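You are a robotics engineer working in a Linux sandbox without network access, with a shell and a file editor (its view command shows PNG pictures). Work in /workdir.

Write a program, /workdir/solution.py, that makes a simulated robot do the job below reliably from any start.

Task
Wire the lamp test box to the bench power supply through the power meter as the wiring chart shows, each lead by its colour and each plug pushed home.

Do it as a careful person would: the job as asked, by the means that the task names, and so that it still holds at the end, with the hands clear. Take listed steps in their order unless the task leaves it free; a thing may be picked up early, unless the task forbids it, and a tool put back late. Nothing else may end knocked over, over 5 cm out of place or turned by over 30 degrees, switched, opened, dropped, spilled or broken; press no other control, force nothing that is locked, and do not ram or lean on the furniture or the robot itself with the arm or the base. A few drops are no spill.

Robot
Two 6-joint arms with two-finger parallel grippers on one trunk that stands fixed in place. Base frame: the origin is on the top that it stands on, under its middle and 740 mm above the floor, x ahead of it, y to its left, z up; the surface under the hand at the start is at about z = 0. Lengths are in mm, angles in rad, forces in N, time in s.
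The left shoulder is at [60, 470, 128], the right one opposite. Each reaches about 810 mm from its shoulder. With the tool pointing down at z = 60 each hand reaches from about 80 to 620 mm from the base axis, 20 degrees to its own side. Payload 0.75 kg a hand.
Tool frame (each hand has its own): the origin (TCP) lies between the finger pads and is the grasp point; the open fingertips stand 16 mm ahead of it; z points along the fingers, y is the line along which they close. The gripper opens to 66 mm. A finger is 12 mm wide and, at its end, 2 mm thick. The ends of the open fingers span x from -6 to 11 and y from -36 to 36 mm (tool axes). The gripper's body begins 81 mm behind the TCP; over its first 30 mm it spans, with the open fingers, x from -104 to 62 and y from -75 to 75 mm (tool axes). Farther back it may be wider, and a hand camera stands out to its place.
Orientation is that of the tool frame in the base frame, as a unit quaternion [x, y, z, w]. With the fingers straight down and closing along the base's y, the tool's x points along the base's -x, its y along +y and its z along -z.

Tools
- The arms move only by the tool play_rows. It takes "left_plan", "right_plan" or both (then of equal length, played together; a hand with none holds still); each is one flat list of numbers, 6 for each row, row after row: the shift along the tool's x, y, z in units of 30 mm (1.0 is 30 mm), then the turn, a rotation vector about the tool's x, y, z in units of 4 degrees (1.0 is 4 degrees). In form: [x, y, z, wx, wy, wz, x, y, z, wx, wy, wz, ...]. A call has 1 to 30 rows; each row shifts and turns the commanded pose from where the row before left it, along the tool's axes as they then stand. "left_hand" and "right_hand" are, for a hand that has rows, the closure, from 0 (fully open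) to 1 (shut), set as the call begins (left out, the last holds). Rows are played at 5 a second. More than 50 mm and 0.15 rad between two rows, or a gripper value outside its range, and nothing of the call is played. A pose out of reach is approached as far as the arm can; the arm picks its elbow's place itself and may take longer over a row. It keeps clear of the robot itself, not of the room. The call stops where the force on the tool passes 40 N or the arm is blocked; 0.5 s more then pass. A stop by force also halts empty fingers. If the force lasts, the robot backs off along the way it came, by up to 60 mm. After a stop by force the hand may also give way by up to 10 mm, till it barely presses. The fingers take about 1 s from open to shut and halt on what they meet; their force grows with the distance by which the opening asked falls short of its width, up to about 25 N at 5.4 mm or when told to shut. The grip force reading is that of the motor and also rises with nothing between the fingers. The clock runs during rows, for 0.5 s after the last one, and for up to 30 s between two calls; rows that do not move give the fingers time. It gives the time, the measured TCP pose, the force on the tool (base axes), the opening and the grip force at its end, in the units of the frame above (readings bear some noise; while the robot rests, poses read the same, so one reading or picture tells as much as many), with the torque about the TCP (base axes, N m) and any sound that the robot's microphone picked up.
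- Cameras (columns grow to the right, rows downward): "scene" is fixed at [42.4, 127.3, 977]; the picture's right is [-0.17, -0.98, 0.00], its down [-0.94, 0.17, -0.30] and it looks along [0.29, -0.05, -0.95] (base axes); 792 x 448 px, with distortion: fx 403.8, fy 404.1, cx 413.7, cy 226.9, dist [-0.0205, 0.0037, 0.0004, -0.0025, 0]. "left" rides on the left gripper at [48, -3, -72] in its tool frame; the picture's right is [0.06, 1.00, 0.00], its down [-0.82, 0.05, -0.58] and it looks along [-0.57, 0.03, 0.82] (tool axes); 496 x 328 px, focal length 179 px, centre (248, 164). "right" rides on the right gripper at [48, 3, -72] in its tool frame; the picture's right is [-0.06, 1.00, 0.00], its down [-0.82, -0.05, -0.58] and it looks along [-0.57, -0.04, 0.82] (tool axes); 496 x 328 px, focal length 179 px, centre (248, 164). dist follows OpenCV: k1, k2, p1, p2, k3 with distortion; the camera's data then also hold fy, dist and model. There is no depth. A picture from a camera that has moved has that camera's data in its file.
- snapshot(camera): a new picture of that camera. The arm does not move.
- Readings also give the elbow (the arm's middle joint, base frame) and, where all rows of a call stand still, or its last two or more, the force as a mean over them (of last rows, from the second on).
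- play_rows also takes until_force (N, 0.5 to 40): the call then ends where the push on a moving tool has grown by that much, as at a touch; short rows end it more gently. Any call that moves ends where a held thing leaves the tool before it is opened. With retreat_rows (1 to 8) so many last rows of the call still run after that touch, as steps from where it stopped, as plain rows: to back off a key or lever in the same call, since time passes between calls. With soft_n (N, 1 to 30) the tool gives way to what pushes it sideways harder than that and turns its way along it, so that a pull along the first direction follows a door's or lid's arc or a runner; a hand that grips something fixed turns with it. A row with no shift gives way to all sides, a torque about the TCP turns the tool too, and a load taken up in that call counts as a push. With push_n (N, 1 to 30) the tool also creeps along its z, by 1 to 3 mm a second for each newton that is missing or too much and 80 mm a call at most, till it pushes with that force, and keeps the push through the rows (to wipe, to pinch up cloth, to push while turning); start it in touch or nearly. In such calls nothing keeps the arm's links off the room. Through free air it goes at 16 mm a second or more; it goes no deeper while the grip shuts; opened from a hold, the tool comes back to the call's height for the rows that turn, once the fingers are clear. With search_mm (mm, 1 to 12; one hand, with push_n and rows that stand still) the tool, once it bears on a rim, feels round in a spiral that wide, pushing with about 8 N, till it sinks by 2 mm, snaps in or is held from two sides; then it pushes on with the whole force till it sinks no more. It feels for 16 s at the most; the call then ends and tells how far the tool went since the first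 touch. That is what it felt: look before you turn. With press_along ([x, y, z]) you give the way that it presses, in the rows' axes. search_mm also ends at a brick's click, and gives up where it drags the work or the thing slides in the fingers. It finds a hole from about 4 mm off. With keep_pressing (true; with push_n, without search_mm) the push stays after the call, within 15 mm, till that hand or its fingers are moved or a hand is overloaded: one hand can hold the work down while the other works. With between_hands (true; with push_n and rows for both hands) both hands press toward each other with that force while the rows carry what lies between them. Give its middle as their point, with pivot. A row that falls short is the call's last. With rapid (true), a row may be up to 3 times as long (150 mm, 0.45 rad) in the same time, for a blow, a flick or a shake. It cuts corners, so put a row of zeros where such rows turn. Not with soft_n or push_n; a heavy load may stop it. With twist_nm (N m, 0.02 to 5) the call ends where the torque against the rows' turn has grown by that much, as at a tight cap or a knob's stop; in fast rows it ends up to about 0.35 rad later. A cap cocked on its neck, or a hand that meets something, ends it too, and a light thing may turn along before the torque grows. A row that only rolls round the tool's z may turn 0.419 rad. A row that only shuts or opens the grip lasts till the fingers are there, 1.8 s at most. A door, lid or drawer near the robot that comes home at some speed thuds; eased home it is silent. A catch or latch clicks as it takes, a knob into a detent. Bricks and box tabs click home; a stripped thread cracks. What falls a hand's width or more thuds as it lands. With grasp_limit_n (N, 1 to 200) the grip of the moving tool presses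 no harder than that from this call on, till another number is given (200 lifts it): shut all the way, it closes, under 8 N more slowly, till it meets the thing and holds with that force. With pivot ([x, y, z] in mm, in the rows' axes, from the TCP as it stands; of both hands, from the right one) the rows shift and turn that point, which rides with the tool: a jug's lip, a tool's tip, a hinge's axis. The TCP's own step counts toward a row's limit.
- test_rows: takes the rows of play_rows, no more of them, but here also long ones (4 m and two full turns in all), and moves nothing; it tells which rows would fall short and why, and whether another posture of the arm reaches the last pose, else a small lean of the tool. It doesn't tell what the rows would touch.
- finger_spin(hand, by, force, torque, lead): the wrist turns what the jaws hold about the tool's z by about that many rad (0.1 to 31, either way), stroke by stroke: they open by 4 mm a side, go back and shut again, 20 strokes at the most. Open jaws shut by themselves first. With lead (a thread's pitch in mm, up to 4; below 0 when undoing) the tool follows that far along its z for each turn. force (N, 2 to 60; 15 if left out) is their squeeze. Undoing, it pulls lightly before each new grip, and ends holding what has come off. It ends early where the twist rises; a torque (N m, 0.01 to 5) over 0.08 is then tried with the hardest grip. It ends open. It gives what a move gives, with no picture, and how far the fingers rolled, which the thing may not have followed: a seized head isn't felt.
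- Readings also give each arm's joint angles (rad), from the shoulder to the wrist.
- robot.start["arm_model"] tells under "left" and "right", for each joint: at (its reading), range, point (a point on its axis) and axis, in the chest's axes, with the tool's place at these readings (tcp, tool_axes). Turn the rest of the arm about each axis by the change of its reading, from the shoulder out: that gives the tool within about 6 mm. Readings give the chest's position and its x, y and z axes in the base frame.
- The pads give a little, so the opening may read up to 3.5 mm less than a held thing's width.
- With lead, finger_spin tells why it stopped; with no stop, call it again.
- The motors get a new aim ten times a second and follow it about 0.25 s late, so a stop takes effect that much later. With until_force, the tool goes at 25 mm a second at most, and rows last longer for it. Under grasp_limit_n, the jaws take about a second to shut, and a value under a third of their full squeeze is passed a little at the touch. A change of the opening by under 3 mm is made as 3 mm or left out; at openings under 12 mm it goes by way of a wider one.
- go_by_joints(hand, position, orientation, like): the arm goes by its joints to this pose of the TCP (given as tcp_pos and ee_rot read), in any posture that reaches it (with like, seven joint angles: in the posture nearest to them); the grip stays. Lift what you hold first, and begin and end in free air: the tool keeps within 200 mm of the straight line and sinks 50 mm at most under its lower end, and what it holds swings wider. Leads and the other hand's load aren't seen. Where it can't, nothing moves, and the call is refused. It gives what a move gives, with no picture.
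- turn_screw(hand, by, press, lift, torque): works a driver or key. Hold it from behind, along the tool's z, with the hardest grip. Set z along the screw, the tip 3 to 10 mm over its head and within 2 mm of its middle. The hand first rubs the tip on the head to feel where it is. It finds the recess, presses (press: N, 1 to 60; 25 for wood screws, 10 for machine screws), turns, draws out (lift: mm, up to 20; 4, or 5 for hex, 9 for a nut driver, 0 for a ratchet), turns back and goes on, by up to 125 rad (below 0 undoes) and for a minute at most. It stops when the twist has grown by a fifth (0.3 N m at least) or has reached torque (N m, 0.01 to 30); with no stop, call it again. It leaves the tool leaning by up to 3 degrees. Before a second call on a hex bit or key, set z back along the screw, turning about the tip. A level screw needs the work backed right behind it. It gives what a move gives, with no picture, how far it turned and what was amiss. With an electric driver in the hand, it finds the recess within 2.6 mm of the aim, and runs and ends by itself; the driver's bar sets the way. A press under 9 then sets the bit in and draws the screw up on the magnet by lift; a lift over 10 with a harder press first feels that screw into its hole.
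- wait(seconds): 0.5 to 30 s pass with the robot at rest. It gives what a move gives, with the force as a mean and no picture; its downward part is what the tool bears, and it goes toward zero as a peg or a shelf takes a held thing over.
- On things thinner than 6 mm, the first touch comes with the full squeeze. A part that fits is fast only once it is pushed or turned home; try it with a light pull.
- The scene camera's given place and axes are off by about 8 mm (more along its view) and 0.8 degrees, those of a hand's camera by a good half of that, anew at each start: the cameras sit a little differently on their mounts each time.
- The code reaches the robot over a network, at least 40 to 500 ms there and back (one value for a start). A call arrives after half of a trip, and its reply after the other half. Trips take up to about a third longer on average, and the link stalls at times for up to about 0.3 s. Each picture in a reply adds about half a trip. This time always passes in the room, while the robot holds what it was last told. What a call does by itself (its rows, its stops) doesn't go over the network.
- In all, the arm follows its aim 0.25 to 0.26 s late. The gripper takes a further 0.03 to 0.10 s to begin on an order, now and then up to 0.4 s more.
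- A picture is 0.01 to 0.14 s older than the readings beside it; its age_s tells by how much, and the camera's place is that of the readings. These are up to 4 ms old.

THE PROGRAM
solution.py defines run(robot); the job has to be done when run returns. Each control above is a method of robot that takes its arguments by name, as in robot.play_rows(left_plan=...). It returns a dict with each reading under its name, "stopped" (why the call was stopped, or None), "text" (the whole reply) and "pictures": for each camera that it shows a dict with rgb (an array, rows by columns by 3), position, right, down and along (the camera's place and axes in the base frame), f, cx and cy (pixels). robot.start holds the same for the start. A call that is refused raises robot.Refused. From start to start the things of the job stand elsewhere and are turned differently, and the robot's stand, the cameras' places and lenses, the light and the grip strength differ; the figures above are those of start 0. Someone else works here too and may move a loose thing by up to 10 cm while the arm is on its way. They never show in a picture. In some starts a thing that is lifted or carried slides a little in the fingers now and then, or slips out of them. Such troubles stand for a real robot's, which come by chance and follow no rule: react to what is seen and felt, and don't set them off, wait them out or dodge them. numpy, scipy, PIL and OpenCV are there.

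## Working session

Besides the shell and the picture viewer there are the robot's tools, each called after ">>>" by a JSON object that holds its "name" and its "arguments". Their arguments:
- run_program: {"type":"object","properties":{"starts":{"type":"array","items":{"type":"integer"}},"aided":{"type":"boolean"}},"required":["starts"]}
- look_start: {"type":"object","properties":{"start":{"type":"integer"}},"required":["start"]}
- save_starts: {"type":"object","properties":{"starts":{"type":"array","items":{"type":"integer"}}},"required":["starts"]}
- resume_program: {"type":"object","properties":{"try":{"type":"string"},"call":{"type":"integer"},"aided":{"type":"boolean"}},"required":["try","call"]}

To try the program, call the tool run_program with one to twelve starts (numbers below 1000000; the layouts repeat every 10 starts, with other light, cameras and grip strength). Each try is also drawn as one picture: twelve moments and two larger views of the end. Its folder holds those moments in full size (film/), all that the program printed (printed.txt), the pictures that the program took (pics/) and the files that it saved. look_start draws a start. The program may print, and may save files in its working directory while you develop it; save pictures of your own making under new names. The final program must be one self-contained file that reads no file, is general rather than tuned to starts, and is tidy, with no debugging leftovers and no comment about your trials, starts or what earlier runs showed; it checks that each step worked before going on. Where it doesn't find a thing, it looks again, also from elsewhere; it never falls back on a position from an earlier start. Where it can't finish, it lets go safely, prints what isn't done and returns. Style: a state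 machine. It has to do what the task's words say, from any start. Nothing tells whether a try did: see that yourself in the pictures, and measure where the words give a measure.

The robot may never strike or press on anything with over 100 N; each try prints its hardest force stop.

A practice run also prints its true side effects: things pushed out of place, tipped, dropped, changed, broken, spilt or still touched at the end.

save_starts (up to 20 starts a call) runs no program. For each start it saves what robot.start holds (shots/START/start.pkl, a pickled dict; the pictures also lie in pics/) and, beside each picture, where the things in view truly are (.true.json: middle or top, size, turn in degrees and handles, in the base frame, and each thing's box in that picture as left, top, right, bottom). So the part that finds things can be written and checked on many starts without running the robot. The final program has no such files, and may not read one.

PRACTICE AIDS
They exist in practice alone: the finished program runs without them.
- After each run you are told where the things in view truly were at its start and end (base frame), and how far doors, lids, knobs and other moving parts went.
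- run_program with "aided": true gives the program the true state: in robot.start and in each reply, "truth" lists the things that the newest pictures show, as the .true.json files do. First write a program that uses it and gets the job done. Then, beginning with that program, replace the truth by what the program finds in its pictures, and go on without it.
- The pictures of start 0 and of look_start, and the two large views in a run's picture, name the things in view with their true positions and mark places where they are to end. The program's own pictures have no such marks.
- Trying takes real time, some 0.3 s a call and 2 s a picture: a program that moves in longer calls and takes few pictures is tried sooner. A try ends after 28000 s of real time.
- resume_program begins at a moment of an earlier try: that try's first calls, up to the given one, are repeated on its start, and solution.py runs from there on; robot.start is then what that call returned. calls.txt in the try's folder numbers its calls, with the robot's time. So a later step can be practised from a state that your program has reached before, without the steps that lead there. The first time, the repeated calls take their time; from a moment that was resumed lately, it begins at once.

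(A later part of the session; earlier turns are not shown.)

View /workdir/tmp/a.png

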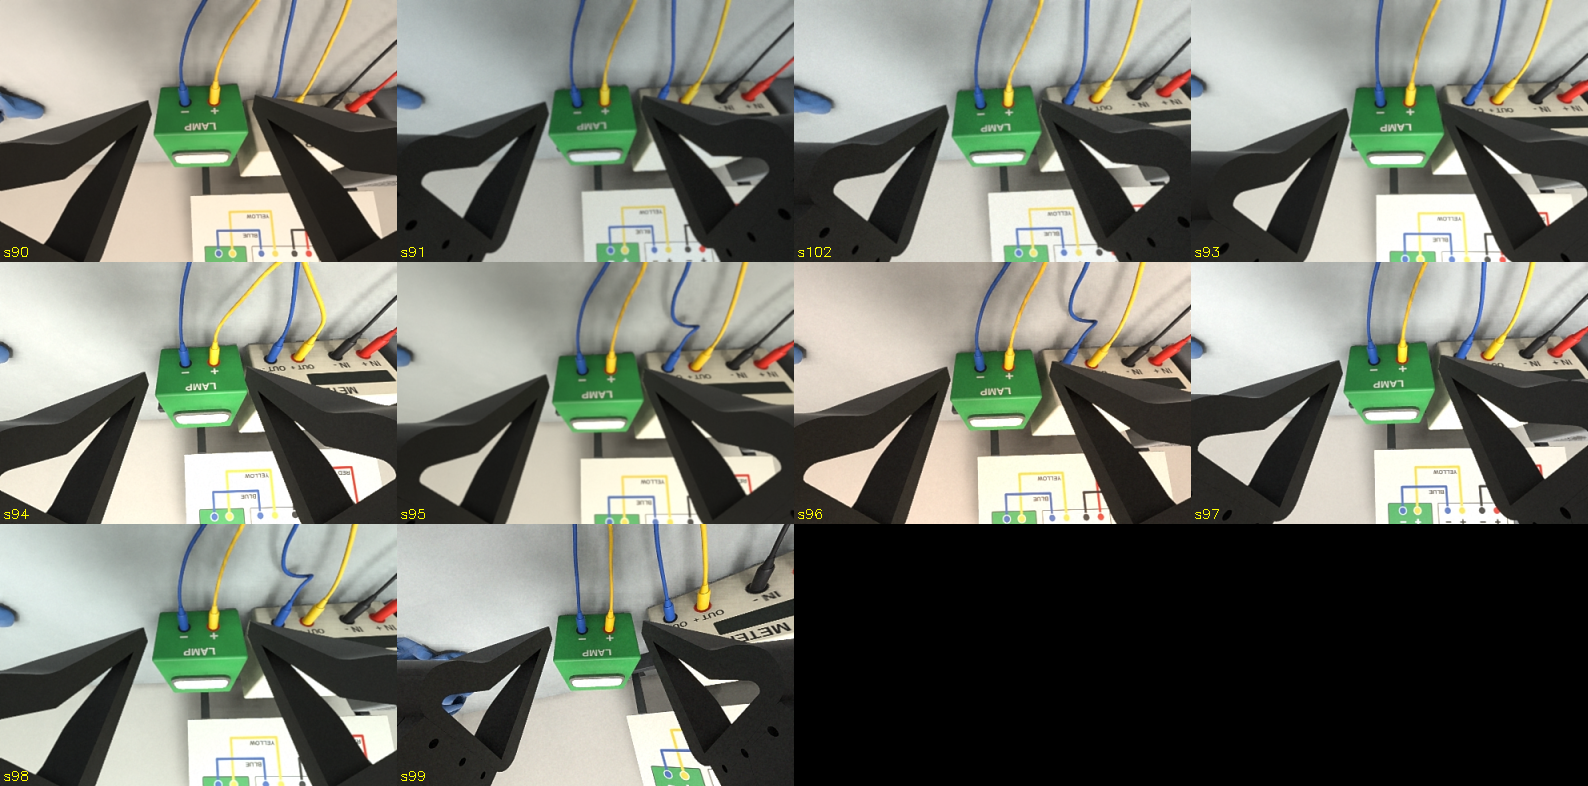

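View /workdir/runs/047_start99/film.png

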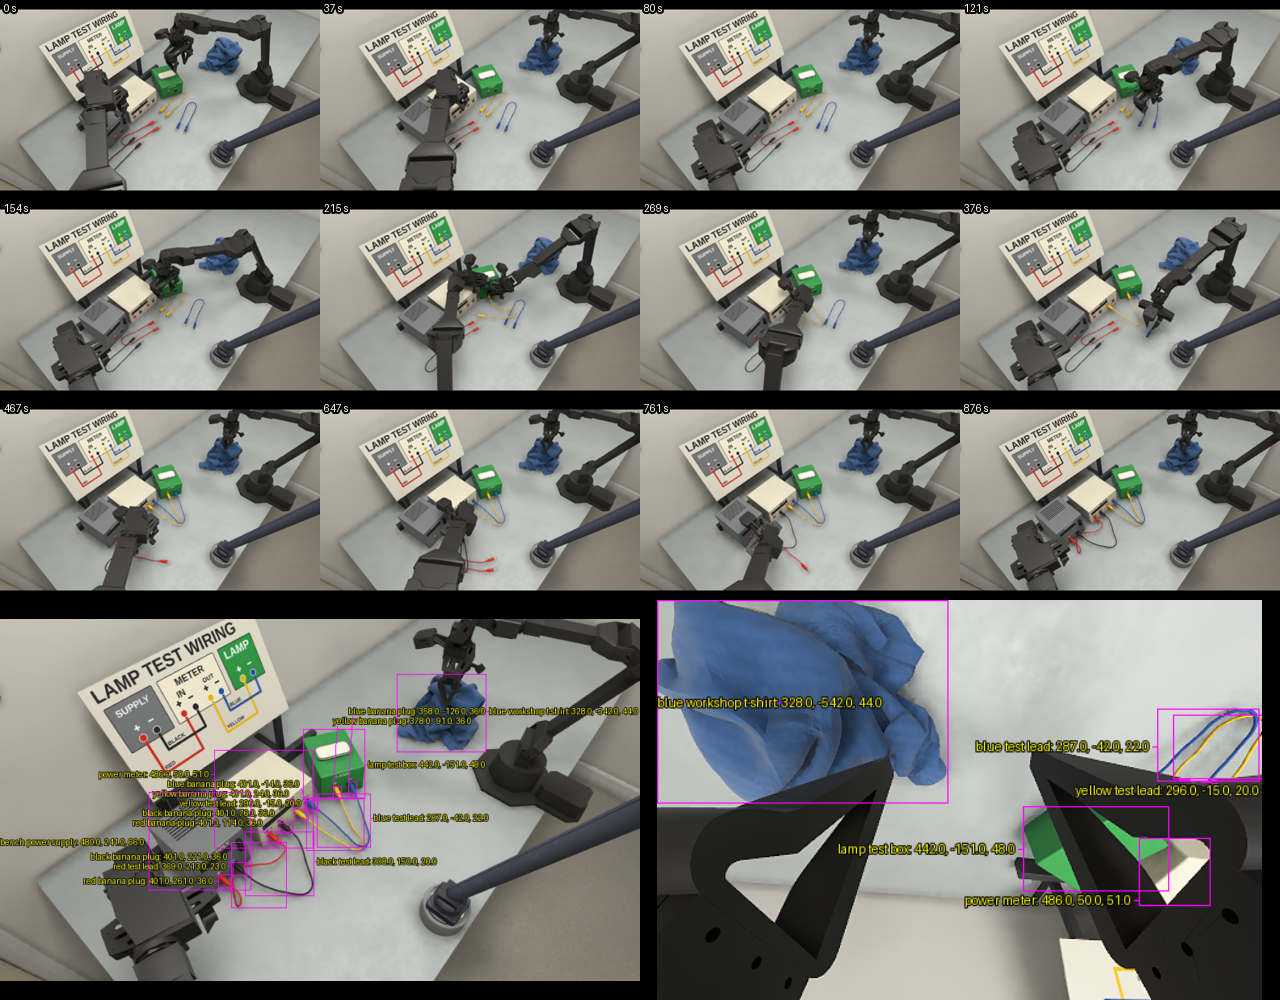

